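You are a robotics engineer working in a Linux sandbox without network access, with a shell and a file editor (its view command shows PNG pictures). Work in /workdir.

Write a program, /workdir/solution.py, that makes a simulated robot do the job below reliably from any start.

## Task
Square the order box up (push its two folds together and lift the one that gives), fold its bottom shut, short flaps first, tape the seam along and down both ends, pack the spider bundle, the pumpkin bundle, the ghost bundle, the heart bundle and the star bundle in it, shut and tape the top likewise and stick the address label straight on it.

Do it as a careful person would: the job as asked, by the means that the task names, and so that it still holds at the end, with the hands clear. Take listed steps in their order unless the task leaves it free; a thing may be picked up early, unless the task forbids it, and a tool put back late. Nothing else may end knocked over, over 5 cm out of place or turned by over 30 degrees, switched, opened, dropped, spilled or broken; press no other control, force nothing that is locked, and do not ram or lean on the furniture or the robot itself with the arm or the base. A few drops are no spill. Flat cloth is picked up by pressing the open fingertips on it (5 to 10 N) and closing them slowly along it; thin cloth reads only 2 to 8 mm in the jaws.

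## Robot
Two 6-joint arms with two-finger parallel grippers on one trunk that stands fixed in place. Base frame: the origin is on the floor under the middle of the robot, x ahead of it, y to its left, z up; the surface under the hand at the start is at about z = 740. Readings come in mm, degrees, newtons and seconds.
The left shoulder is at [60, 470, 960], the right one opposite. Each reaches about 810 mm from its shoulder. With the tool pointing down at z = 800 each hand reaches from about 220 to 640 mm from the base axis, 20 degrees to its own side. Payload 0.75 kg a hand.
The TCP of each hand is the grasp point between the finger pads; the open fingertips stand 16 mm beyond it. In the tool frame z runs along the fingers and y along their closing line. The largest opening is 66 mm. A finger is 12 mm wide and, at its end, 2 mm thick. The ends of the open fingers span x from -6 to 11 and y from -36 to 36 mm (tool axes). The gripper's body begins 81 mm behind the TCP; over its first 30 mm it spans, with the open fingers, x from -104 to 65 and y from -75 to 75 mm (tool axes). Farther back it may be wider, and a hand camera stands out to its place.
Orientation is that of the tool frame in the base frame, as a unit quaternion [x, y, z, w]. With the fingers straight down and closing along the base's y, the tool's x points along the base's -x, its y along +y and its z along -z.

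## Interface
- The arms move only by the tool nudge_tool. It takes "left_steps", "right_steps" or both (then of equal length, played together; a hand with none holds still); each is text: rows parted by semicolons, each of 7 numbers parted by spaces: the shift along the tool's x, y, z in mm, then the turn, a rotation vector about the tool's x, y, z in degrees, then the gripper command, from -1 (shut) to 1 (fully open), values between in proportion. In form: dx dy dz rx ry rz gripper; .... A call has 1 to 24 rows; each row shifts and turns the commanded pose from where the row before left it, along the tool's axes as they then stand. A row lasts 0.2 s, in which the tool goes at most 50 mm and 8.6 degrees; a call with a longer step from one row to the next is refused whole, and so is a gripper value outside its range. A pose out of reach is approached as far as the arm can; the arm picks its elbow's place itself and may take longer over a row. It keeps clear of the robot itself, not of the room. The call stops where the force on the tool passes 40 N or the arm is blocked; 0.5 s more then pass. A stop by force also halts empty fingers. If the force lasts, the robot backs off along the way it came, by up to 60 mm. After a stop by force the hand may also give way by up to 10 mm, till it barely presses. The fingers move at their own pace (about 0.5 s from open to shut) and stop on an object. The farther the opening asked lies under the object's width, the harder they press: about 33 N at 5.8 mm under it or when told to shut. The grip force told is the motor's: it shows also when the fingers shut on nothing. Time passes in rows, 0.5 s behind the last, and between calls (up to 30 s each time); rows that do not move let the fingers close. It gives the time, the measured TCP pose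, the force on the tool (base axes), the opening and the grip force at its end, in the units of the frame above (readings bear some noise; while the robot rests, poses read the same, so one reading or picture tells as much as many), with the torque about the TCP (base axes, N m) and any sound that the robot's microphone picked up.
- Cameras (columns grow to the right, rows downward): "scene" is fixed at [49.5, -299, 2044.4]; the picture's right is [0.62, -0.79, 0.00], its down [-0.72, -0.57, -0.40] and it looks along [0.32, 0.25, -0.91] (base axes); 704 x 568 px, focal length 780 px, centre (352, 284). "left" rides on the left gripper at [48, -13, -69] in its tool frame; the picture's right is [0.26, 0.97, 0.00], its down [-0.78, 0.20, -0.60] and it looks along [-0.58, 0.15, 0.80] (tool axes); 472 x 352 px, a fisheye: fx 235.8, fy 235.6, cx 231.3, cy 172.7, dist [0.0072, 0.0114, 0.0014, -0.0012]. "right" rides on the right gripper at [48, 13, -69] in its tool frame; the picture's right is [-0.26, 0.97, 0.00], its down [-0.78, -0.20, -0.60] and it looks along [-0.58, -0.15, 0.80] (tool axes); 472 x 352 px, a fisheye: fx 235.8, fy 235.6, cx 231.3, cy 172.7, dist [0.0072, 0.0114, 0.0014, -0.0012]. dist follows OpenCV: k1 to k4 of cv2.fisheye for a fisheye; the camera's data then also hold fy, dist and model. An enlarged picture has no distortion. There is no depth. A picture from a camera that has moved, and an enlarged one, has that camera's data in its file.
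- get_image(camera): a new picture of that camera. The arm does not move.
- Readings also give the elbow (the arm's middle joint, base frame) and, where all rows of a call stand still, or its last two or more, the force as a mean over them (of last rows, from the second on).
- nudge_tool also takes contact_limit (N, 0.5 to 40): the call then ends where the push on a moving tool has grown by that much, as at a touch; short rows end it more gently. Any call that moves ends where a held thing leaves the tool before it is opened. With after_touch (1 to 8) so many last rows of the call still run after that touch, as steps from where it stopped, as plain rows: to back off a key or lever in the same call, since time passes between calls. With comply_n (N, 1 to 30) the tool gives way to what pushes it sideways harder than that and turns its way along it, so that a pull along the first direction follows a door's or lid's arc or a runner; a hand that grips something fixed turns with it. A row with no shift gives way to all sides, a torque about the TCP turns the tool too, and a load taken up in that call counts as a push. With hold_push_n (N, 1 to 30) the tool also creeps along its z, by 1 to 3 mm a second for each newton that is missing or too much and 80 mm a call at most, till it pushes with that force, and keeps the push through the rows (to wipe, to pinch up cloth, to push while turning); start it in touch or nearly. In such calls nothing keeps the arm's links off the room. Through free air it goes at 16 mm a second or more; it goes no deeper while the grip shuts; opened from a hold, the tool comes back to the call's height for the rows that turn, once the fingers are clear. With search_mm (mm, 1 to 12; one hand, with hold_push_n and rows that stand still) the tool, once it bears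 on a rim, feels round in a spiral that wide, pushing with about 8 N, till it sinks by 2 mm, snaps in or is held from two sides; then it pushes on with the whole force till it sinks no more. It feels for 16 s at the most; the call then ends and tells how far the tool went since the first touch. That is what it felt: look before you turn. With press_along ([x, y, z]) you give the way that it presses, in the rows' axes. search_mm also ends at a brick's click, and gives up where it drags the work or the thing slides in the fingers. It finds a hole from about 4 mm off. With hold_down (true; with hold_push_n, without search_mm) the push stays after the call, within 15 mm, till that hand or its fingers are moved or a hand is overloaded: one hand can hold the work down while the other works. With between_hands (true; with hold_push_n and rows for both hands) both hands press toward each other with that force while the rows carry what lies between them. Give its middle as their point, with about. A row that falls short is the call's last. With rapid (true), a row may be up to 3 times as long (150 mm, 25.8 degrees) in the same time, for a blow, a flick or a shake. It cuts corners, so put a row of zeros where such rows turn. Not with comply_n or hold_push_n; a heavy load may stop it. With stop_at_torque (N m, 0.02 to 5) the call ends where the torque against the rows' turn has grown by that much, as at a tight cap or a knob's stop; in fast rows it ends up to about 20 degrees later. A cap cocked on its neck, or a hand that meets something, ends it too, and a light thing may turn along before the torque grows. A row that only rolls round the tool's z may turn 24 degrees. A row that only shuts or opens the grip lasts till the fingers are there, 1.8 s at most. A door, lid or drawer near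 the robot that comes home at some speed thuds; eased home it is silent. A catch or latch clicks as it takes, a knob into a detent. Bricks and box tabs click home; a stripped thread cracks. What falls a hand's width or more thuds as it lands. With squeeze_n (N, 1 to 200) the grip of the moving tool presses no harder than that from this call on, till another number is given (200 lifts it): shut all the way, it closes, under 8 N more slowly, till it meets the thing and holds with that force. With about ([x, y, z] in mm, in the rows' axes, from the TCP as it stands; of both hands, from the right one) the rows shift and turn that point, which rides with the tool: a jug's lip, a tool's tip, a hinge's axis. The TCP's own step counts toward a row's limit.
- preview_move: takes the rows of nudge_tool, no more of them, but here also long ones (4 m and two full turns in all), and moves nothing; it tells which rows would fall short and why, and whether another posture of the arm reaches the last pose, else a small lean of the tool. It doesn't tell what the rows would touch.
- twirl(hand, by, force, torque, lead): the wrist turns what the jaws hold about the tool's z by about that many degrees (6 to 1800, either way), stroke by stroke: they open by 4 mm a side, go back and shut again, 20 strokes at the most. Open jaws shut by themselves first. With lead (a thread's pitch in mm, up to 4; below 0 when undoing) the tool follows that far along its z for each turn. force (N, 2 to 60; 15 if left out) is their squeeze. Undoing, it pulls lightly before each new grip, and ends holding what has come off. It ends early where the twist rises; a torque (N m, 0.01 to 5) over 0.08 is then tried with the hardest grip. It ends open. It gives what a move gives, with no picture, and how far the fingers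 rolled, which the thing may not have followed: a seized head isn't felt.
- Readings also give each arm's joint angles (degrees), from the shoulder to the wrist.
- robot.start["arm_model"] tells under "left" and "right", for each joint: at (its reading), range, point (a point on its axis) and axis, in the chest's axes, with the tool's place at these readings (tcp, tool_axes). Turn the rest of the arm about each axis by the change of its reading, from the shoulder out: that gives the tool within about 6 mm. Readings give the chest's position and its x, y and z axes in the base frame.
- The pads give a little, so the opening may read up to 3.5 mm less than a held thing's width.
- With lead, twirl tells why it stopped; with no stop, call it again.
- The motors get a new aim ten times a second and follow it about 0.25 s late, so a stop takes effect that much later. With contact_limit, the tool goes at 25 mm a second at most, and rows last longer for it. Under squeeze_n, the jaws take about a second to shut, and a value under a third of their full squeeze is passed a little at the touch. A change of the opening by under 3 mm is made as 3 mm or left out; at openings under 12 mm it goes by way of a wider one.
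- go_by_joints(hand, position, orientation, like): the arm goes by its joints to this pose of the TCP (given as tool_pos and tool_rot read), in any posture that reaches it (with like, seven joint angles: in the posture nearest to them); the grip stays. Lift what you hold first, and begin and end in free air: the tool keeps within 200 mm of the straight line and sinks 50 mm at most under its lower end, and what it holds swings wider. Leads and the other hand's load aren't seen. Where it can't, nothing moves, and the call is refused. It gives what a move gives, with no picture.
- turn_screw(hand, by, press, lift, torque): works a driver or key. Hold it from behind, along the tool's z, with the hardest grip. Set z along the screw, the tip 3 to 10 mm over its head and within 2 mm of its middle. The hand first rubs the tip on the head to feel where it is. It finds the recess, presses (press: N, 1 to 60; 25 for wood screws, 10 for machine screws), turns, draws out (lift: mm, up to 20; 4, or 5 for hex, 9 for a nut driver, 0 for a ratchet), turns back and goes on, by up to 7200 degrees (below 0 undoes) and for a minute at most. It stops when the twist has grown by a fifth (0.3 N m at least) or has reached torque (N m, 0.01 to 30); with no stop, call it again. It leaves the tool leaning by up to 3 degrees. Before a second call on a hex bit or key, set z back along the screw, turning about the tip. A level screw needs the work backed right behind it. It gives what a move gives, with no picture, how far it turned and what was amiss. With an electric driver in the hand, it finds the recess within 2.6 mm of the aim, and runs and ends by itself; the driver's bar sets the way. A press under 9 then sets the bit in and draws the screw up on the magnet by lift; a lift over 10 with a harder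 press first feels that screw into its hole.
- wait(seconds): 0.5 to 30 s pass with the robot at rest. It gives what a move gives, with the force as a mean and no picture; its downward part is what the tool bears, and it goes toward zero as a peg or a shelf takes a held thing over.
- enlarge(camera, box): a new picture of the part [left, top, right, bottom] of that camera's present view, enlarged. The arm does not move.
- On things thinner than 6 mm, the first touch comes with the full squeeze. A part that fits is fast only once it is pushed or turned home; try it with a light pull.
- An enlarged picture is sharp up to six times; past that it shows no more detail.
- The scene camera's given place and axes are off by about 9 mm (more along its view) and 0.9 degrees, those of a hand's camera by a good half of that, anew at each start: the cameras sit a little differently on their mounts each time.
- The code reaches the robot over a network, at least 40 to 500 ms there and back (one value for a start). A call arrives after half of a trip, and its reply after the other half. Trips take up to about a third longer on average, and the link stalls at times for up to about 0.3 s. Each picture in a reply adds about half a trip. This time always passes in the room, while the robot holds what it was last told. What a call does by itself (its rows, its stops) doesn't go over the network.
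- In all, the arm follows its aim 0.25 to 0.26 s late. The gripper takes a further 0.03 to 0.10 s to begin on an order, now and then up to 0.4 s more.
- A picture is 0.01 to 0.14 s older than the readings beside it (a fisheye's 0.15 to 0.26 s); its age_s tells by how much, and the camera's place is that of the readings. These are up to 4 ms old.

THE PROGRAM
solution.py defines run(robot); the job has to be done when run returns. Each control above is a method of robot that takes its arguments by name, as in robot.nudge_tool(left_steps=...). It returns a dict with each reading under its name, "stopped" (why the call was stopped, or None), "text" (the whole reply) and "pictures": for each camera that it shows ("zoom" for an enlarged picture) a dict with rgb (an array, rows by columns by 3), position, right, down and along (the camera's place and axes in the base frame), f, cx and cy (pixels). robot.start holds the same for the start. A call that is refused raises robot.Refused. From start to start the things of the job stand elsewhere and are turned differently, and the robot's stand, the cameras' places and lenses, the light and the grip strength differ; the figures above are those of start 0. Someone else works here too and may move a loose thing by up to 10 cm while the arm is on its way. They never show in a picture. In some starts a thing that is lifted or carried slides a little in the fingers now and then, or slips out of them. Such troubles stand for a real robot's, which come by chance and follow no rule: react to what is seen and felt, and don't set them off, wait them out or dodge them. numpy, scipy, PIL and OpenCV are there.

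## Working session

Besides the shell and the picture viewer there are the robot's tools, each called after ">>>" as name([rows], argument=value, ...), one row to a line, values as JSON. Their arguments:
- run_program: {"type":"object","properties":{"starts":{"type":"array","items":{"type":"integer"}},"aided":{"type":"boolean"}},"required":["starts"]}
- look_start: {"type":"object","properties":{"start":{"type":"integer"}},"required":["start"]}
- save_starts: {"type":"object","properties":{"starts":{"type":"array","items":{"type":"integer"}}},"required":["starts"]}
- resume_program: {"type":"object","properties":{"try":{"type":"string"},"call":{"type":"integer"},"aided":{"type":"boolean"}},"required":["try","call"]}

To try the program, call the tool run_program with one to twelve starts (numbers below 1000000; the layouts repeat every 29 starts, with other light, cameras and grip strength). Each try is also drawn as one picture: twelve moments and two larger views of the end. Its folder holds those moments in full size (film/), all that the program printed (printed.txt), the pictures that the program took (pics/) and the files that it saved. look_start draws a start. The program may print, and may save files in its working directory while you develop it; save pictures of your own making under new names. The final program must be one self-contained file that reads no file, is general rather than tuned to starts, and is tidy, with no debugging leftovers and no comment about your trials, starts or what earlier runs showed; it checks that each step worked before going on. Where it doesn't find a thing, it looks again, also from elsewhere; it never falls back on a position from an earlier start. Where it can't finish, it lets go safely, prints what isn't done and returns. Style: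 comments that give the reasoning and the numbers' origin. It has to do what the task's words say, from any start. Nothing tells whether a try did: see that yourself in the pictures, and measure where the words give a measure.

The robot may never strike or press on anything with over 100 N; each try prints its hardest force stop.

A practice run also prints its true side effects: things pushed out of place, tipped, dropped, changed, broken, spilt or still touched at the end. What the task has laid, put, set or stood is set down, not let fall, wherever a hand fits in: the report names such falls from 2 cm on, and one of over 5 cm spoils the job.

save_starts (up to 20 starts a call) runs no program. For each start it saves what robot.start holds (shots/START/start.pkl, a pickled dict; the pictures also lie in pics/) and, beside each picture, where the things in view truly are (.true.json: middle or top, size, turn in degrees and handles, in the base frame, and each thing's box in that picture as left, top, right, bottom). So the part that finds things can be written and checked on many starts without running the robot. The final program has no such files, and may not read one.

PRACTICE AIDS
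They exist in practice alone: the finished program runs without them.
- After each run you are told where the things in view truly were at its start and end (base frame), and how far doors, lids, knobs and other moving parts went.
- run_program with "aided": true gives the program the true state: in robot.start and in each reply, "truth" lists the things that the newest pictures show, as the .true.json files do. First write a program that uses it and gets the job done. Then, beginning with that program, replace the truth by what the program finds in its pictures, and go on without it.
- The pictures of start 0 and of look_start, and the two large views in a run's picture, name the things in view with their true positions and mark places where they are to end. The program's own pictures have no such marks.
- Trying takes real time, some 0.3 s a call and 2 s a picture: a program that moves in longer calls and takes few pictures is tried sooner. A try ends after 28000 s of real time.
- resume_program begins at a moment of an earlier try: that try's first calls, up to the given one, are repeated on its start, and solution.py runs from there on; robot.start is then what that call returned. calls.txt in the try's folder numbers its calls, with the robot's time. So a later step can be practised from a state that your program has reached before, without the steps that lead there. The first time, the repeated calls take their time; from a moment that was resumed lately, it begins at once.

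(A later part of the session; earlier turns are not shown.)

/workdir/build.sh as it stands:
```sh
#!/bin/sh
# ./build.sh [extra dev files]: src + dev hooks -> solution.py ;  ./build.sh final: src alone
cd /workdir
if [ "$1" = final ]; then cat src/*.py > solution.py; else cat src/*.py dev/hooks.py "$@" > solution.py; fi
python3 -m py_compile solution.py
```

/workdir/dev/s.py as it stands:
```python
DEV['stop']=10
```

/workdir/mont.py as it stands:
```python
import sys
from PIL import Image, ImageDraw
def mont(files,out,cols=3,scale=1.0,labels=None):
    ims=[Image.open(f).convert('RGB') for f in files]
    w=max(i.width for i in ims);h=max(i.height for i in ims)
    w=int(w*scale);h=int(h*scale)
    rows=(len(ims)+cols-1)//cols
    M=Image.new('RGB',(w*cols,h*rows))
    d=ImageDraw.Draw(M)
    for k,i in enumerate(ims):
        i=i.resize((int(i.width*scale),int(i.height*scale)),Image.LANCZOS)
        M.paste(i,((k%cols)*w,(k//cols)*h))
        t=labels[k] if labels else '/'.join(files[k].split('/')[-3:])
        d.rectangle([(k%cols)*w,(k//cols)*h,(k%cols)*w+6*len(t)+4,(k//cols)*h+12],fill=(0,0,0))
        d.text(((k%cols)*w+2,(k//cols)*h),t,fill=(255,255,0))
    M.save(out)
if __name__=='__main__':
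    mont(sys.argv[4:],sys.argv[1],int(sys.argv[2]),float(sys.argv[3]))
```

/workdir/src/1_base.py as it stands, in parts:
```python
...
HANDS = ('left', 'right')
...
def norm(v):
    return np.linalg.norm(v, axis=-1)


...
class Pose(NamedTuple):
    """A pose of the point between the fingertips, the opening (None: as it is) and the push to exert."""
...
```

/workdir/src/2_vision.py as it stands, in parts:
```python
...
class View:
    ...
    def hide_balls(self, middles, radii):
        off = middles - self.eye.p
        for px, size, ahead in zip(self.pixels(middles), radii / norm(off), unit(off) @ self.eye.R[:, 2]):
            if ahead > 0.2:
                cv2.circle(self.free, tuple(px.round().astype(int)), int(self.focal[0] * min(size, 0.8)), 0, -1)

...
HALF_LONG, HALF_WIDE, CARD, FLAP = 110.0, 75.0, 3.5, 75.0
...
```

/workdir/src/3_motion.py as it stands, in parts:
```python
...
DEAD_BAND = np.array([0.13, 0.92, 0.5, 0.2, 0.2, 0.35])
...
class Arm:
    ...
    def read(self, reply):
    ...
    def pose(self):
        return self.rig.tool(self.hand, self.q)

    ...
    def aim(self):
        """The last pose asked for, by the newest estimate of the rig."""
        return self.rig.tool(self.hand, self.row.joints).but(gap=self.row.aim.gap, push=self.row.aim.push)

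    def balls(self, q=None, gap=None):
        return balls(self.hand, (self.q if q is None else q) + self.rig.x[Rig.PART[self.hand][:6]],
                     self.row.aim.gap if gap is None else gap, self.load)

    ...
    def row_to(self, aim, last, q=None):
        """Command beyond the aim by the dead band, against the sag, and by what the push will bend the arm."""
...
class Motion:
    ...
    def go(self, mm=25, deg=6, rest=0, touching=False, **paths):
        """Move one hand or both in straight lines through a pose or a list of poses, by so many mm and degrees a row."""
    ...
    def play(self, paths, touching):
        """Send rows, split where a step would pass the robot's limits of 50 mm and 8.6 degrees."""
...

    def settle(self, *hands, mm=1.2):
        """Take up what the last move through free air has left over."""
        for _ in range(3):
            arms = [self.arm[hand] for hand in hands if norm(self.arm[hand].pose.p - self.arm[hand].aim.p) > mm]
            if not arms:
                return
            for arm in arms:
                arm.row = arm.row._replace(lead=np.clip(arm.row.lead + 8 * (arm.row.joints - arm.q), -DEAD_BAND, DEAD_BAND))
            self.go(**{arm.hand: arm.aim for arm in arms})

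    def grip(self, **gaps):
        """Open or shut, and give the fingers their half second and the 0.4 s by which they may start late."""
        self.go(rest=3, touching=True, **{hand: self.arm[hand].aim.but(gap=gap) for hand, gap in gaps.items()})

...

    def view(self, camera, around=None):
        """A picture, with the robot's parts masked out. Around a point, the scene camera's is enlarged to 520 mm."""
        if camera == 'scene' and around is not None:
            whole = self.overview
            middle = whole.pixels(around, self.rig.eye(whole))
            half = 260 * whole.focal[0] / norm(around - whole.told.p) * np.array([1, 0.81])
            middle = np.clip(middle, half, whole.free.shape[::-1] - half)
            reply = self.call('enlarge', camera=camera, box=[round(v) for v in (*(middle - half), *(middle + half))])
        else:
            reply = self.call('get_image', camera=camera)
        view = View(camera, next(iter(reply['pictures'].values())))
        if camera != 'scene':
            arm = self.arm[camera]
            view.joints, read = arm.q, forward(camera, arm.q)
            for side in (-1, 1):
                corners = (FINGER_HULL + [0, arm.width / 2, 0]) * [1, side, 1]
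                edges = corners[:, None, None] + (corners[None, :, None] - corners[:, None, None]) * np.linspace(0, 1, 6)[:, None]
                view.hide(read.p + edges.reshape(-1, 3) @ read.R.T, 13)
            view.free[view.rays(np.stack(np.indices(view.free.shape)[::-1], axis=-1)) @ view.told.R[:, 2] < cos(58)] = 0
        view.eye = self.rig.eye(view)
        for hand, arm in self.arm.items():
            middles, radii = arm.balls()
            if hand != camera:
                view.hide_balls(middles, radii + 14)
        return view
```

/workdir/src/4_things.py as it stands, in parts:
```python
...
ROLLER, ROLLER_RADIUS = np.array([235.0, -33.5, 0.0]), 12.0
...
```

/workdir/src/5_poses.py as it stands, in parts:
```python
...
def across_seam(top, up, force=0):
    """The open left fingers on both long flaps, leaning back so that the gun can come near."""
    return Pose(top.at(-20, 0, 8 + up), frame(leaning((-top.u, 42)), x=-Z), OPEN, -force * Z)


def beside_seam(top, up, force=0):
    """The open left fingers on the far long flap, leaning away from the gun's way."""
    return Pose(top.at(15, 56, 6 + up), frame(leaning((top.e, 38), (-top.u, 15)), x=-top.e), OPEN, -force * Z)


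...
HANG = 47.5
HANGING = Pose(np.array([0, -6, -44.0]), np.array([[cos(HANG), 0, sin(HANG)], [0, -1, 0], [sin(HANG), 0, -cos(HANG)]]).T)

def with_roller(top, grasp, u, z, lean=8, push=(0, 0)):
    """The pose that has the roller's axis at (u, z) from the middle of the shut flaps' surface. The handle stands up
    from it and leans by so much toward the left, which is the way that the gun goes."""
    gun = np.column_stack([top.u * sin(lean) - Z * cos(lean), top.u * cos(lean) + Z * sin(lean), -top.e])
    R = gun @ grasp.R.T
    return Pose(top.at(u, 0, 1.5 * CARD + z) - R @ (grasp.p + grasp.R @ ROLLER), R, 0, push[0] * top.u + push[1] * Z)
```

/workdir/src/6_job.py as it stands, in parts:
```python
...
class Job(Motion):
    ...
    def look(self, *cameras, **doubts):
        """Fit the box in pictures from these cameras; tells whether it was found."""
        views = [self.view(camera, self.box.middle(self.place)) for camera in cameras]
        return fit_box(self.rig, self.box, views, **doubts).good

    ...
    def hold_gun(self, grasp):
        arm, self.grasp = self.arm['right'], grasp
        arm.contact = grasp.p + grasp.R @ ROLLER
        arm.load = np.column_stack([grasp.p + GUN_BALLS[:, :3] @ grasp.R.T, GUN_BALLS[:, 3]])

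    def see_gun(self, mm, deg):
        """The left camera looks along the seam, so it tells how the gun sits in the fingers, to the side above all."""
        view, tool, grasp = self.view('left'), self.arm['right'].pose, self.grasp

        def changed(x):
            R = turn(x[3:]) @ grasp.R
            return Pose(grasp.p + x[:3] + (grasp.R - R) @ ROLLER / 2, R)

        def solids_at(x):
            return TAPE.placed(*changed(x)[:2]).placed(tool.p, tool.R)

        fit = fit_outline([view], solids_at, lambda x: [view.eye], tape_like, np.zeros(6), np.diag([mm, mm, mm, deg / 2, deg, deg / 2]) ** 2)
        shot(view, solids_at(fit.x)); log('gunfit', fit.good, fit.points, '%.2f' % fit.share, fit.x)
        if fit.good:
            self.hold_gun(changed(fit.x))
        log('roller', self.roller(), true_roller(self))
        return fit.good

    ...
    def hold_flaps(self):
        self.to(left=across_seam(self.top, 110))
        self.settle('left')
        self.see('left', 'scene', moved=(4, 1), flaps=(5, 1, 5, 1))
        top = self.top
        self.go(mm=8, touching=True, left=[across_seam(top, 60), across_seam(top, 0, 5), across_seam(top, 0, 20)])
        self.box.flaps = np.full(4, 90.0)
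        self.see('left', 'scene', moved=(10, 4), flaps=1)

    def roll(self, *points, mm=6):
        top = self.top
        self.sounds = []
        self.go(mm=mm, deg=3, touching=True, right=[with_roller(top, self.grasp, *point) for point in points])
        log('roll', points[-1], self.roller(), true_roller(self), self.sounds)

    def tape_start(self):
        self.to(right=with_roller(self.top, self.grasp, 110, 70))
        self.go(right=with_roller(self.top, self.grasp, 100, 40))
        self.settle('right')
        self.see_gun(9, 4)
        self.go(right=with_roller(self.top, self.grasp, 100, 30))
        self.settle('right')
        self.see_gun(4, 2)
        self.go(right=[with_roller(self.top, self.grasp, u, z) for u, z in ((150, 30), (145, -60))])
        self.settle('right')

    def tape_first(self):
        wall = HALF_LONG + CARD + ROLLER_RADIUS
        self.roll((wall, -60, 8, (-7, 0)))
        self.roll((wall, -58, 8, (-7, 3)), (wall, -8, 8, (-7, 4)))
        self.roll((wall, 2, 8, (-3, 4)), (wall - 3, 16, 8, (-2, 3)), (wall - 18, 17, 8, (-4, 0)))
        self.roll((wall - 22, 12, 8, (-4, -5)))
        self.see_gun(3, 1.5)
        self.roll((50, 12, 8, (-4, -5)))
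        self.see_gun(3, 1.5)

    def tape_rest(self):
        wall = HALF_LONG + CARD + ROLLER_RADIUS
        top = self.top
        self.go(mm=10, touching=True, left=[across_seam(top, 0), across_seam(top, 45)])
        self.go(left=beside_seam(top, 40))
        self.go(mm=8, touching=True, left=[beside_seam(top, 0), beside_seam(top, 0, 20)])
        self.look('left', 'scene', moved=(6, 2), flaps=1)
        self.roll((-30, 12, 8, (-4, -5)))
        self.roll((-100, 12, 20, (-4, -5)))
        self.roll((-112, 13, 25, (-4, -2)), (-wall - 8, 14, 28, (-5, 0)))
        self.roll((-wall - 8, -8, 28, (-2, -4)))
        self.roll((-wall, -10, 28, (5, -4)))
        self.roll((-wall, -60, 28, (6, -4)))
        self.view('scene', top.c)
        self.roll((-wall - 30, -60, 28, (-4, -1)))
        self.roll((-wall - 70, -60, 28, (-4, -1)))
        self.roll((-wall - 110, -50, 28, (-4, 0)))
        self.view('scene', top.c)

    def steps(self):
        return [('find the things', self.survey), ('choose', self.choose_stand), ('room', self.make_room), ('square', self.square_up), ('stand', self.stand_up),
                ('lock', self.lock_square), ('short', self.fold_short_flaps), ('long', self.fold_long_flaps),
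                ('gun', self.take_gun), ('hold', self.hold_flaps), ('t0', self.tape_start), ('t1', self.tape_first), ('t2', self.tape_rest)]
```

View /workdir/v/a.png

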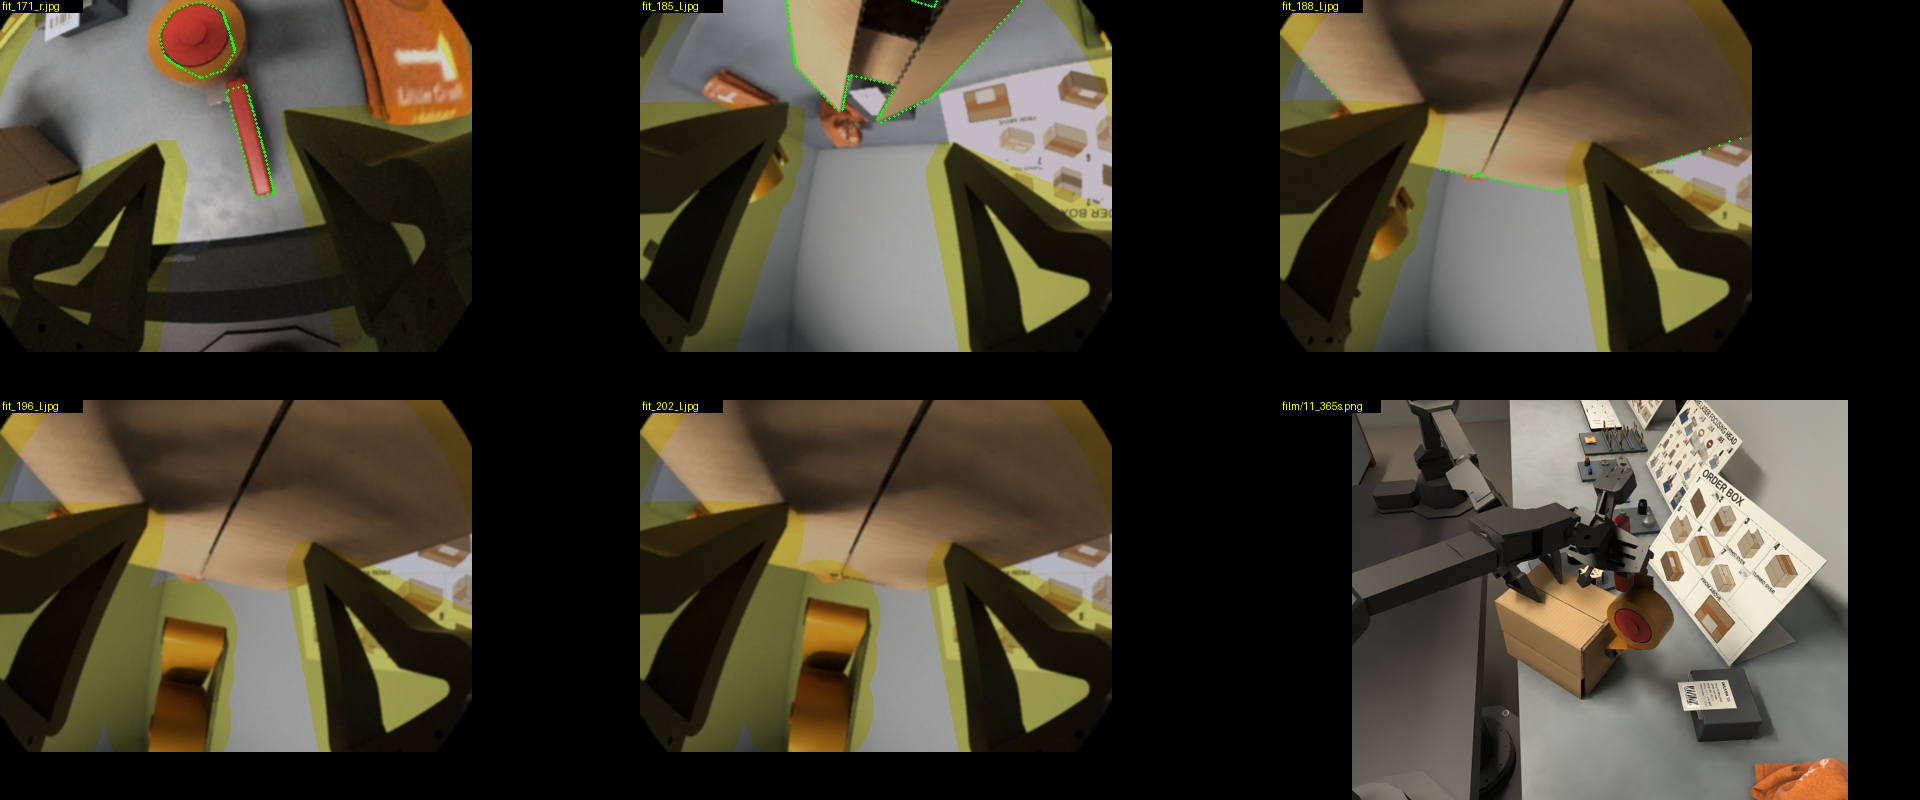

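```bash
cd /workdir && python3 - <<'E'
s=open('src/3_motion.py').read()
old=s[s.index("    def settle(self"):s.index("    def grip(self")]
new='''    def settle(self, *hands, mm=1.5):
        """Take up what the last move through free air has left over. A joint that went too far backs off and comes
        again from the same side: turning it round would bring in its friction twice, and that is not known so well."""
        for _ in range(3):
            paths = {}
            for arm in (self.arm[hand] for hand in hands):
                if norm(arm.pose.p - arm.aim.p) > mm:
                    row, need = arm.row._replace(aim=arm.aim), arm.row.joints - arm.q
                    over = (row.lead * need < 0) & (np.abs(row.lead) > 0.7 * DEAD_BAND)
                    row = row._replace(lead=np.where(over, row.lead, np.clip(row.lead + 8 * need, -DEAD_BAND, DEAD_BAND)))
                    back = arm.row_to(row.aim, row, row.joints - 0.3 * over * np.sign(row.lead))
                    paths[arm.hand] = [back, back, *[arm.row_to(row.aim, back, row.joints)] * 2]
            if paths:
                self.play(paths, False)

'''
s=s.replace(old,new)
s=s.replace("def view(self, camera, around=None):","def view(self, camera, around=None, masked=HANDS):")
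s=s.replace("""        for hand, arm in self.arm.items():
            middles, radii = arm.balls()
            if hand != camera:
                view.hide_balls(middles, radii + 14)
""","""        for hand in set(masked) - {camera}:
            middles, radii = self.arm[hand].balls()
            view.hide_balls(middles, radii + 14)
""")
open('src/3_motion.py','w').write(s)
s=open('src/6_job.py').read()
s=s.replace("self.view('left'), self.arm['right'].pose, self.grasp","self.view('left', masked=()), self.arm['right'].pose, self.grasp")
s=s.replace("across_seam(top, 0, 20)","across_seam(top, 0, 17)").replace("beside_seam(top, 0, 20)","beside_seam(top, 0, 17)")
s=s.replace("""with_roller(self.top, self.grasp, 100, 40))
        self.settle('right')""","""with_roller(self.top, self.grasp, 100, 35))""").replace("""with_roller(self.top, self.grasp, 100, 30))
        self.settle('right')""","""with_roller(self.top, self.grasp, 100, 24))""")
open('src/6_job.py','w').write(s)
E
echo "DEV['stop']=11" > dev/s.py; ./build.sh dev/s.py
```

```text
(no output)
```

>>> resume_program(try="048_start12", call=189, aided=true)

```text
start 12: the program ran to its end; ended at 373 s after 25 calls; force stops 0; side effects: order carton back bottom is still touched; order carton front bottom is still touched; tape gun is still touched; picture: runs/049_start12/film.png
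truly, at the start (base frame, mm): order box middle [480.0, -113.0, 742.0], turned -96.0 degrees; spider bundle middle [350.0, 157.0, 769.0], turned 104.0 degrees; order box inside top [440.0, -109.0, 818.0], turned -96.0 degrees; pumpkin bundle middle [450.0, 133.0, 769.0], turned 104.0 degrees; ghost bundle middle [428.0, 224.0, 769.0], turned 104.0 degrees; heart bundle middle [543.0, 155.0, 769.0], turned 104.0 degrees; star bundle middle [520.0, 246.0, 769.0], turned 104.0 degrees; address label middle [610.0, -295.0, 815.0], turned -96.0 degrees; order picking board middle [442.0, 179.0, 747.0], turned 104.0 degrees; order box left bottom flap middle [404.0, -70.0, 748.0], turned to 0.0 degrees (shut 90.0, open 0.0); order box front bottom flap middle [396.0, -105.0, 742.0], turned to 0.0 degrees (shut 90.0, open 0.0); order box left wall middle [483.0, -78.0, 748.0], turned to 2.0 degrees (shut 90.0, open 0.0); order box back bottom flap middle [381.0, -254.0, 751.0], turned to 0.0 degrees (shut 90.0, open 0.0); order box right bottom flap middle [382.0, -289.0, 744.0], turned to -0.0 degrees (shut 90.0, open 0.0); order box back wall middle [465.0, -262.0, 751.0], turned to 178.0 degrees (shut 90.0, open 0.0); order box left top flap middle [563.0, -86.0, 748.0], turned to 0.0 degrees (shut 90.0, open 0.0)
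truly, at the end (base frame, mm): order box middle [301.0, -142.0, 861.0], turned -45.0 degrees; spider bundle middle [350.0, 157.0, 769.0], turned 104.0 degrees; order box inside top [355.0, -87.0, 901.0], turned -45.0 degrees; pumpkin bundle middle [450.0, 133.0, 769.0], turned 104.0 degrees; ghost bundle middle [428.0, 224.0, 769.0], turned 104.0 degrees; heart bundle middle [543.0, 155.0, 769.0], turned 104.0 degrees; star bundle middle [520.0, 246.0, 769.0], turned 104.0 degrees; address label middle [610.0, -295.0, 815.0], turned -96.0 degrees; order box left bottom flap middle [302.0, -34.0, 903.0], turned to 90.4 degrees (shut 90.0, open 0.0); order box back bottom flap middle [380.0, -58.0, 907.0], turned to 90.3 degrees (shut 90.0, open 0.0); order box front bottom flap middle [328.0, -115.0, 907.0], turned to 90.4 degrees (shut 90.0, open 0.0); red tape gun middle [394.0, -133.0, 1066.0], turned -48.0 degrees; order box left wall middle [275.0, -8.0, 861.0], turned to 91.1 degrees (shut 90.0, open 0.0); order box back wall middle [407.0, -31.0, 861.0], turned to 88.9 degrees (shut 90.0, open 0.0); order box right bottom flap middle [406.0, -139.0, 903.0], turned to 90.3 degrees (shut 90.0, open 0.0); order box right wall middle [434.0, -165.0, 861.0], turned to 91.1 degrees (shut 90.0, open 0.0)
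truly, parts that move: order box left bottom flap turns from 90 (shut) to 0 (open) degrees: 0 at the start, 0 to 95.7 on the way, 90.4 at the end; order box front bottom flap turns from 90 (shut) to 0 (open) degrees: 0 at the start, 0 to 90.4 on the way, 90.4 at the end; order box left wall turns from 90 (shut) to 0 (open) degrees: 2 at the start, 2 to 92.4 on the way, 91.1 at the end; order box back bottom flap turns from 90 (shut) to 0 (open) degrees: 0 at the start, 0 to 90.3 on the way, 90.3 at the end; order box right bottom flap turns from 90 (shut) to 0 (open) degrees: -0 at the start, -0 to 94.8 on the way, 90.3 at the end; order box back wall turns from 90 (shut) to 0 (open) degrees: 178 at the start, 87.6 to 178 on the way, 88.9 at the end; order box left top flap turns from 90 (shut) to 0 (open) degrees: 0 at the start, 0 to 0 on the way, -0 at the end; order box right wall turns from 90 (shut) to 0 (open) degrees: 88.8 at the start, 88.1 to 92.4 on the way, 91.1 at the end
mismatch [ 0.1 -0.1  0.1] 346.0
189 resumed /workdir/runs/048_start12/state_189_346.0.pkl
11@199 12@214
```

```bash
cd /workdir && ./lg 049 62; cd runs/049_start12; python3 ../../mont.py ../../v/a.png 3 1 fit_*_l.jpg film/11*
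```

```text
189 resumed /workdir/runs/048_start12/state_189_346.0.pkl
189 ===== 10 t0
191 to/travel r [453 -142 1183] err [-0.5 3.1 0. ] F [-3 -4 -8] w 22 q [42 3 71 -4 63 -7]
192 tape_start r [447 -137 1142] err [0.7 1.3 -6.4] F [5 4 -1] w 22 q [43 1 80 -5 56 -5]
193 gunfit True 83 0.61 [-13.2 -4.4 -3. 0.3 0.1 0. ]
194 roller [101.6 5.2 40.7] true [90.3 2.6 35.8] boxoff [-0.3 -0.7 0.3]
195 tape_start r [439 -142 1125] err [0.3 -0.1 -0.2] F [4 4 -2] w 22 q [43 -1 87 -5 51 -5]
196 gunfit False 90 0.59 [0.9 1.4 0.6 0.1 -0.3 -0. ]
197 roller [99.7 -0.2 23.9] true [87.7 -2. 19.9] boxoff [-0.3 -0.7 0.3]
198 tape_start r [469 -176 1046] err [-1.9 -2.1 4.5] F [0 0 -2] w 22 q [36 0 102 1 35 -14]
199 tape_start/settle r [471 -174 1042] err [0.6 0.1 0.3] F [0 0 -2] w 22 q [36 0 102 1 33 -14]
199 ===== 11 t1
200 tape_first/roll r [454 -157 1038] err [-3. 3.6 -3. ] F [7 -2 -4] w 23 q [39 0 102 -2 35 -7]
201 roll (125.5, -60, 8, (-7, 0)) [114. -0.6 -62.9] true [124.5 -3.4 -67.1] boxoff [-0.3 -0.7 0.3] []
202 !! heard: rip
202 tape_first/roll r [456 -153 1097] err [-1.4 6.8 3.6] F [5 -3 -9] w 23 q [39 -1 93 -1 44 -8]
203 roll (125.5, -8, 8, (-7, 4)) [113.1 7. -4.7] true [124.8 4.5 -9.2] boxoff [-0.3 -0.7 0.3] ['rip']
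204 tape_first/roll r [439 -140 1120] err [-5.8 7.3 1. ] F [1 1 -4] w 22 q [42 -2 89 -3 49 -4]
205 roll (107.5, 17, 8, (-4, 0)) [87.5 2.6 18. ] true [80.2 -0.5 11.9] boxoff [-1. -0. 0.3] []
206 !! heard: rip
206 tape_first/roll r [433 -140 1118] err [-8.7 4. 5. ] F [5 4 9] w 22 q [43 -2 90 -3 49 -3]
207 roll (103.5, 12, 8, (-4, -5)) [83.7 -1.8 16.9] true [74.9 -3.5 11.2] boxoff [-1. -0. 0.3] ['rip']
208 gunfit False 96 0.57 [4.9 3.2 3.1 0. 0.3 -0. ]
209 roller [83.7 -1.8 16.9] true [74.9 -3.5 11.2] boxoff [-1. -0. 0.3]
210 !! heard: rip, rip
210 tape_first/roll r [399 -102 1118] err [-5.2 4.1 4.2] F [-2 -4 5] w 22 q [51 -1 89 -11 50 8]
211 roll (50, 12, 8, (-4, -5)) [34.6 -0.2 16.2] true [25.1 -5.9 10.9] boxoff [-1. -0. 0.3] ['rip, rip']
212 gunfit False 70 0.41 [4.9 1.9 2.3 -0.1 -0.3 0.1]
213 roller [34.6 -0.2 16.2] true [23.3 -4.2 11.2] boxoff [-1. -0. 0.3]
```

View /workdir/v/a.png

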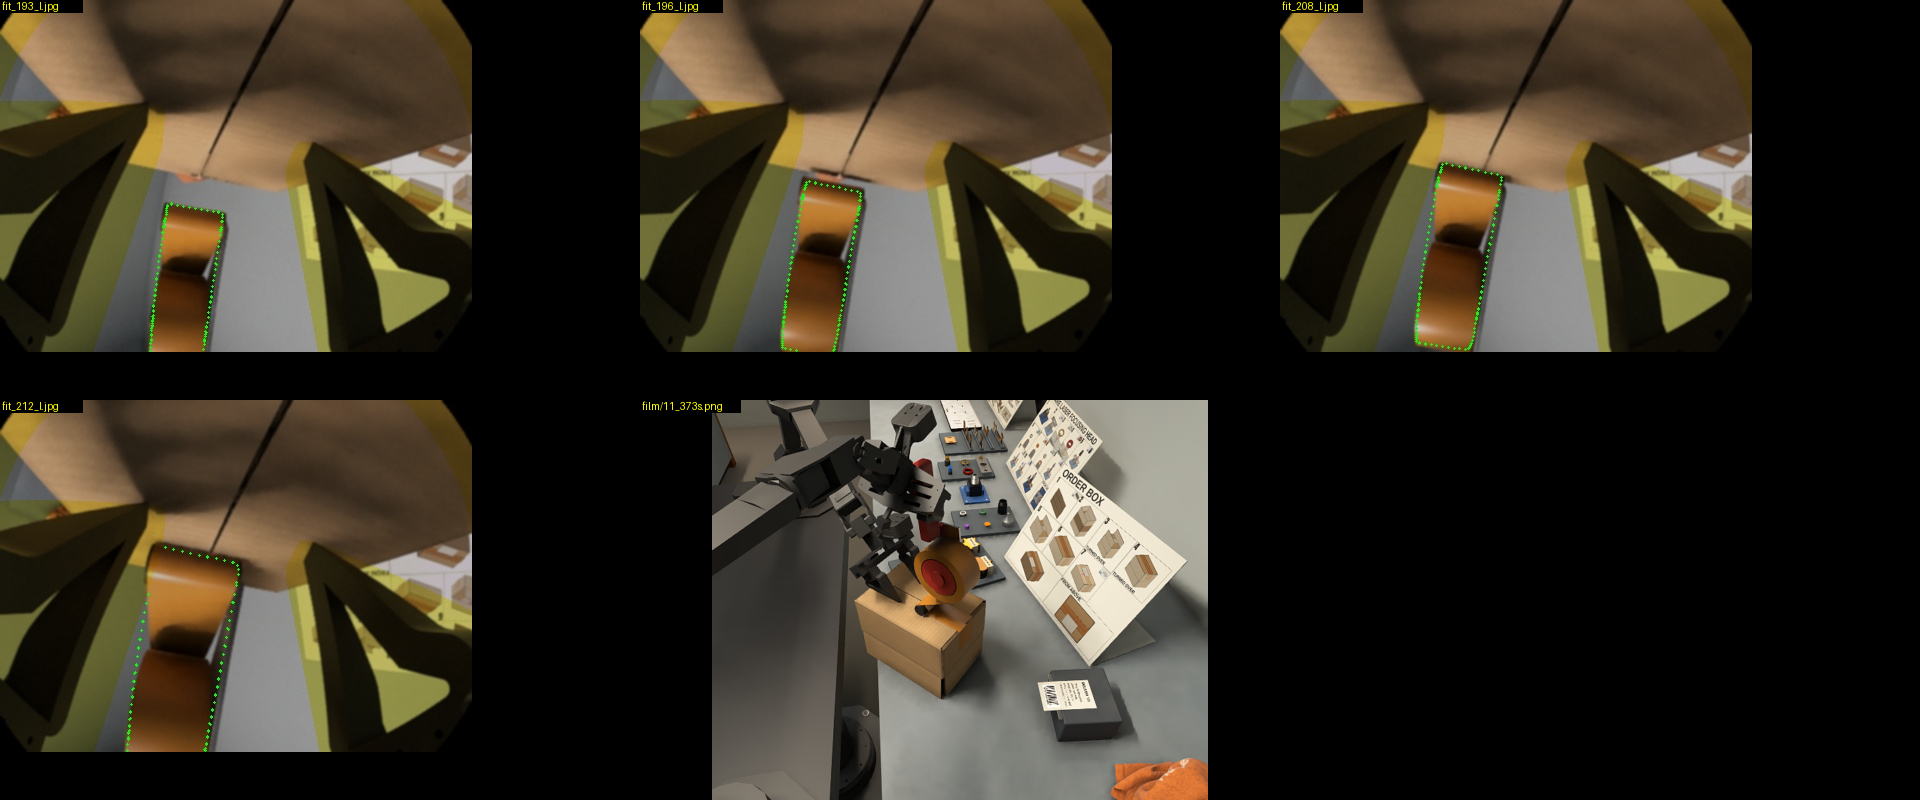

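```bash
cd /workdir && python3 - <<'E'
s=open('src/5_poses.py').read()
s=s.replace("HANGING = Pose(np.array([0, -6, -44.0])","HANGING = Pose(np.array([-5, 5, -44.0])")
open('src/5_poses.py','w').write(s)
s=open('src/6_job.py').read()
s=s.replace("""    def tape_start(self):
""","""    def tape_start(self):
        self.hold_gun(HANGING)
""")
s=s.replace("""        if fit.good:
            self.hold_gun(changed(fit.x))""","""        if fit.share > 0.4:
            self.hold_gun(changed(fit.x))""")
s=s.replace("np.diag([mm, mm, mm, deg / 2, deg, deg / 2]) ** 2)","np.diag([mm, mm / 4, mm, deg / 2, deg, deg / 2]) ** 2)")
old=s[s.index("    def tape_first(self):"):s.index("    def steps(self):")]
new='''    def tape_first(self):
        wall = HALF_LONG + CARD + ROLLER_RADIUS
        self.roll((wall, -60, 8, (-7, 0)))
        self.roll((wall, -58, 8, (-7, 2)), (wall, -8, 8, (-7, 2)))
        self.roll((wall, 2, 8, (-3, 2)), (wall - 3, 17, 8, (-1, 2)), (wall - 18, 18, 8, (-2, 0)))
        self.roll((wall - 22, 12, 8, (-2, -5)))
        self.roll((55, 12, 8, (-2, -5)))

    def tape_rest(self):
        wall = HALF_LONG + CARD + ROLLER_RADIUS
        top = self.top
        self.go(mm=10, touching=True, left=[across_seam(top, 0), across_seam(top, 45)])
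        self.go(left=beside_seam(top, 40))
        self.go(mm=8, touching=True, left=[beside_seam(top, 0), beside_seam(top, 0, 17)])
        self.look('left', 'scene', moved=(6, 2), flaps=1)
        self.roll((-30, 12, 8, (-2, -5)))
        self.roll((-100, 12, 20, (-2, -5)))
        self.roll((-112, 13, 25, (-2, -2)), (-wall - 8, 14, 28, (-2, 0)))
        self.roll((-wall - 8, -8, 28, (-1, -2)))
        self.roll((-wall, -10, 28, (5, -2)))
        self.roll((-wall, -60, 28, (6, -2)))
        self.view('scene', top.c)
        self.roll((-wall - 30, -60, 28, (-2, -1)))
        self.roll((-wall - 70, -60, 28, (-2, -1)))
        self.roll((-wall - 110, -50, 28, (-2, 0)))
        self.view('scene', top.c)

'''
s=s.replace(old,new)
open('src/6_job.py','w').write(s)
E
echo "DEV['stop']=12" > dev/s.py; ./build.sh dev/s.py
```

```text
(no output)
```

>>> resume_program(try="048_start12", call=189, aided=true)

```text
start 12: the program ran to its end; ended at 406 s after 47 calls; force stops 0; side effects: order carton back bottom is still touched; tape gun is still touched; picture: runs/050_start12/film.png
truly, at the start (base frame, mm): order box middle [480.0, -113.0, 742.0], turned -96.0 degrees; spider bundle middle [350.0, 157.0, 769.0], turned 104.0 degrees; order box inside top [440.0, -109.0, 818.0], turned -96.0 degrees; pumpkin bundle middle [450.0, 133.0, 769.0], turned 104.0 degrees; ghost bundle middle [428.0, 224.0, 769.0], turned 104.0 degrees; heart bundle middle [543.0, 155.0, 769.0], turned 104.0 degrees; star bundle middle [520.0, 246.0, 769.0], turned 104.0 degrees; address label middle [610.0, -295.0, 815.0], turned -96.0 degrees; order picking board middle [442.0, 179.0, 747.0], turned 104.0 degrees; order box left bottom flap middle [404.0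, -70.0, 748.0], turned to 0.0 degrees (shut 90.0, open 0.0); order box front bottom flap middle [396.0, -105.0, 742.0], turned to 0.0 degrees (shut 90.0, open 0.0); order box left wall middle [483.0, -78.0, 748.0], turned to 2.0 degrees (shut 90.0, open 0.0); order box back bottom flap middle [381.0, -254.0, 751.0], turned to 0.0 degrees (shut 90.0, open 0.0); order box right bottom flap middle [382.0, -289.0, 744.0], turned to -0.0 degrees (shut 90.0, open 0.0); order box back wall middle [465.0, -262.0, 751.0], turned to 178.0 degrees (shut 90.0, open 0.0); order box left top flap middle [563.0, -86.0, 748.0], turned to 0.0 degrees (shut 90.0, open 0.0)
truly, at the end (base frame, mm): order box middle [299.0, -145.0, 861.0], turned -45.0 degrees; spider bundle middle [350.0, 157.0, 769.0], turned 104.0 degrees; order box inside top [353.0, -91.0, 901.0], turned -45.0 degrees; pumpkin bundle middle [450.0, 133.0, 769.0], turned 104.0 degrees; ghost bundle middle [428.0, 224.0, 769.0], turned 104.0 degrees; heart bundle middle [543.0, 155.0, 769.0], turned 104.0 degrees; star bundle middle [520.0, 246.0, 769.0], turned 104.0 degrees; address label middle [610.0, -295.0, 815.0], turned -96.0 degrees; order box back bottom flap middle [378.0, -61.0, 907.0], turned to 90.3 degrees (shut 90.0, open 0.0); order box back wall middle [405.0, -34.0, 861.0], turned to 88.9 degrees (shut 90.0, open 0.0); red tape gun middle [159.0, 97.0, 999.0], turned -48.0 degrees; order box right bottom flap middle [404.0, -142.0, 903.0], turned to 90.0 degrees (shut 90.0, open 0.0); order box front bottom flap middle [326.0, -118.0, 907.0], turned to 90.2 degrees (shut 90.0, open 0.0); order box left bottom flap middle [300.0, -37.0, 903.0], turned to 90.0 degrees (shut 90.0, open 0.0); order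 box right wall middle [432.0, -168.0, 861.0], turned to 91.1 degrees (shut 90.0, open 0.0); order box left wall middle [273.0, -11.0, 861.0], turned to 91.1 degrees (shut 90.0, open 0.0)
truly, parts that move: order box left bottom flap turns from 90 (shut) to 0 (open) degrees: 0 at the start, 0 to 90.2 on the way, 90 at the end; order box front bottom flap turns from 90 (shut) to 0 (open) degrees: 0 at the start, 0 to 90.3 on the way, 90.2 at the end; order box left wall turns from 90 (shut) to 0 (open) degrees: 2 at the start, 2 to 91.1 on the way, 91.1 at the end; order box back bottom flap turns from 90 (shut) to 0 (open) degrees: 0 at the start, 0 to 90.3 on the way, 90.3 at the end; order box right bottom flap turns from 90 (shut) to 0 (open) degrees: -0 at the start, -0 to 90.1 on the way, 90 at the end; order box back wall turns from 90 (shut) to 0 (open) degrees: 178 at the start, 88.7 to 178 on the way, 88.9 at the end; order box left top flap turns from 90 (shut) to 0 (open) degrees: 0 at the start, 0 to 0 on the way, 0 at the end; order box right wall turns from 90 (shut) to 0 (open) degrees: 91.3 at the start, 91.1 to 91.3 on the way, 91.1 at the end
mismatch [ 0.1 -0.1  0.1] 346.0
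189 resumed /workdir/runs/048_start12/state_189_346.0.pkl
11@199 12@210 13@236
```

```bash
cd /workdir && ./lg 050 62; cd runs/050_start12; python3 ../../mont.py ../../v/a.png 3 0.9 $(ls fit_*_l.jpg | tail -1) $(ls pics/*zoom.png | tail -2) film/09* film/10* film/11*
```

```text
189 resumed /workdir/runs/048_start12/state_189_346.0.pkl
189 ===== 10 t0
191 to/travel r [458 -154 1181] err [-1. 1.7 -0.7] F [-3 -3 -7] w 22 q [40 2 72 -2 63 -10]
192 tape_start r [452 -147 1140] err [0.1 2.4 -5.8] F [5 4 -2] w 22 q [41 0 82 -4 55 -7]
193 gunfit False 83 0.46 [-9. -1.5 -4.4 1.1 -0.2 -0.5]
194 roller [100.1 3.8 39. ] true [99.7 1.1 35.9] boxoff [-0.3 -0.7 0.3]
195 tape_start r [451 -153 1125] err [0.9 -0.7 -0.3] F [4 4 -2] w 22 q [40 -1 86 -1 51 -9]
196 gunfit False 114 0.56 [3.2 -0.9 4.1 -0. 0.2 0.3]
197 roller [103. -1.1 18.8] true [101.7 -3.8 19.2] boxoff [-0.3 -0.7 0.3]
198 tape_start r [479 -185 1051] err [-0.8 -1.6 4.3] F [0 0 -2] w 22 q [33 0 100 5 36 -19]
199 tape_start/settle r [480 -182 1047] err [-0.5 0.9 0.3] F [0 0 -2] w 22 q [33 1 100 5 36 -19]
199 ===== 11 t1
200 tape_first/roll r [463 -166 1042] err [-3.2 3.6 -5.1] F [9 0 -3] w 22 q [37 1 101 2 36 -11]
201 roll (125.5, -60, 8, (-7, 0)) [112.4 -0.7 -64.4] true [124.4 -3.3 -64.6] boxoff [-0.3 -0.7 0.3] []
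202 !! heard: rip
202 tape_first/roll r [464 -164 1098] err [-2.2 5.1 -0.9] F [5 -3 -8] w 22 q [37 -1 92 2 45 -11]
203 roll (125.5, -8, 8, (-7, 2)) [110.9 3.7 -8.4] true [126. 1. -7.8] boxoff [-0.3 -0.7 0.3] ['rip']
204 tape_first/roll r [452 -153 1121] err [-1.9 3.7 -3.9] F [4 4 -2] w 22 q [39 -1 87 0 50 -8]
205 roll (107.5, 18, 8, (-2, 0)) [97.4 0.7 14.5] true [98.2 -3.5 14. ] boxoff [-1. -0. 0.3] []
206 !! heard: rip
206 tape_first/roll r [447 -153 1118] err [-4.6 0.8 -1.1] F [5 4 5] w 22 q [40 -2 89 -1 50 -8]
207 roll (103.5, 12, 8, (-2, -5)) [94.7 -3.2 11.3] true [95.8 -8.1 10.9] boxoff [-1. -0. 0.3] ['rip']
208 !! heard: rip, rip
208 tape_first/roll r [411 -119 1118] err [-6.6 -0.4 -1. ] F [-3 -3 -7] w 22 q [48 -2 89 -7 51 2]
209 roll (55, 12, 8, (-2, -5)) [43.9 -6.8 11.7] true [44.1 -11.4 11.3] boxoff [-1. -0. 0.3] ['rip, rip']
210 ===== 12 t2
211 tape_rest l [341 -74 949] err [-1. 0.1 -7.6] F [0 0 -2] w 66 q [68 28 79 -26 38 37]
212 tape_rest l [405 -60 947] err [-1.4 -0. -2.4] F [-6 7 -1] w 66 q [45 56 28 36 85 84]
213 tape_rest l [404 -59 918] err [-2.3 1.2 8.6] F [6 -6 26] w 64 q [45 52 40 38 77 79]
215 fit l+s ok 149 0.94 s3 [354.2 -89.5 -45. ] shear 91 [90. 90. 90. 90.] | true front [298. -147. 861.] yaw -45.0 tilt 90 bb=90 b=89 fb=90 lb=90 l=91 rb=90 r=91
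216 !! heard: rip, rip, rip
216 tape_rest/roll r [353 -58 1118] err [-2.4 1.2 -0.5] F [-1 -6 0] w 22 q [61 1 85 -18 54 18]
217 roll (-30, 12, 8, (-2, -5)) [-38.3 -1.4 12. ] true [-38.7 -2.3 10.8] boxoff [0.9 -2.3 0.3] ['rip, rip, rip']
218 !! heard: rip, rip
218 tape_rest/roll r [274 22 1117] err [-2.6 2.8 0.5] F [0 -6 2] w 22 q [80 13 71 -37 68 32]
219 roll (-100, 12, 20, (-2, -5)) [-109.3 1.2 11.5] true [-111.7 -2. 10.8] boxoff [0.9 -2.3 0.3] ['rip, rip']
220 tape_rest/roll r [228 69 1108] err [-5.7 6.6 -3.7] F [0 -5 -6] w 22 q [88 25 55 -43 79 31]
221 roll (-133.5, 14, 28, (-2, 0)) [-149.1 0.6 8.3] true [-152. -3. 7.5] boxoff [0.9 -2.3 0.3] []
222 tape_rest/roll r [228 68 1076] err [-6.1 6.5 -14. ] F [0 8 -2] w 22 q [88 25 61 -44 76 34]
223 roll (-133.5, -8, 28, (-1, -2)) [-147.2 -3.6 -23. ] true [-151.1 -8. -24.3] boxoff [0.9 -2.3 0.3] []
224 !! heard: snap
224 tape_rest/roll r [241 56 1074] err [1.2 -0.5 -14.2] F [-2 11 -2] w 22 q [87 24 63 -44 76 33]
225 roll (-125.5, -10, 28, (5, -2)) [-120.7 -7.2 -22. ] true [-131. -9.4 -25.1] boxoff [0.9 -2.3 0.3] ['snap']
226 tape_rest/roll r [236 58 1068] err [-3.9 1.9 30.3] F [-11 15 28] w 22 q [88 21 71 -49 69 38]
227 roll (-125.5, -60, 28, (6, -2)) [-122.6 9.1 -28.4] true [-130.7 -10.9 -27.5] boxoff [0.9 -0.9 0.3] []
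229 tape_rest/roll r [225 80 1054] err [6.6 2.9 16.2] F [3 -5 5] w 23 q [89 27 64 -48 72 38]
230 roll (-155.5, -60, 28, (-2, -1)) [-147.9 12.9 -42.8] true [-127.6 -8.4 -28.5] boxoff [0.2 -1.6 0.3] []
231 tape_rest/roll r [188 112 1032] err [-2.4 5.7 -5.7] F [1 -8 -5] w 22 q [93 36 52 -45 77 39]
232 roll (-195.5, -60, 28, (-2, -1)) [-207.1 0.6 -67.2] true [-217.6 -8.6 -68.9] boxoff [0.2 -1.6 0.3] []
233 tape_rest/roll r [157 141 1041] err [-5.2 7. -6.9] F [2 -10 -7] w 22 q [96 48 28 -45 88 33]
234 roll (-235.5, -50, 28, (-2, 0)) [-250.9 0.3 -58.8] true [-260.7 -8.4 -59.9] boxoff [0.2 -1.6 0.3] []
```

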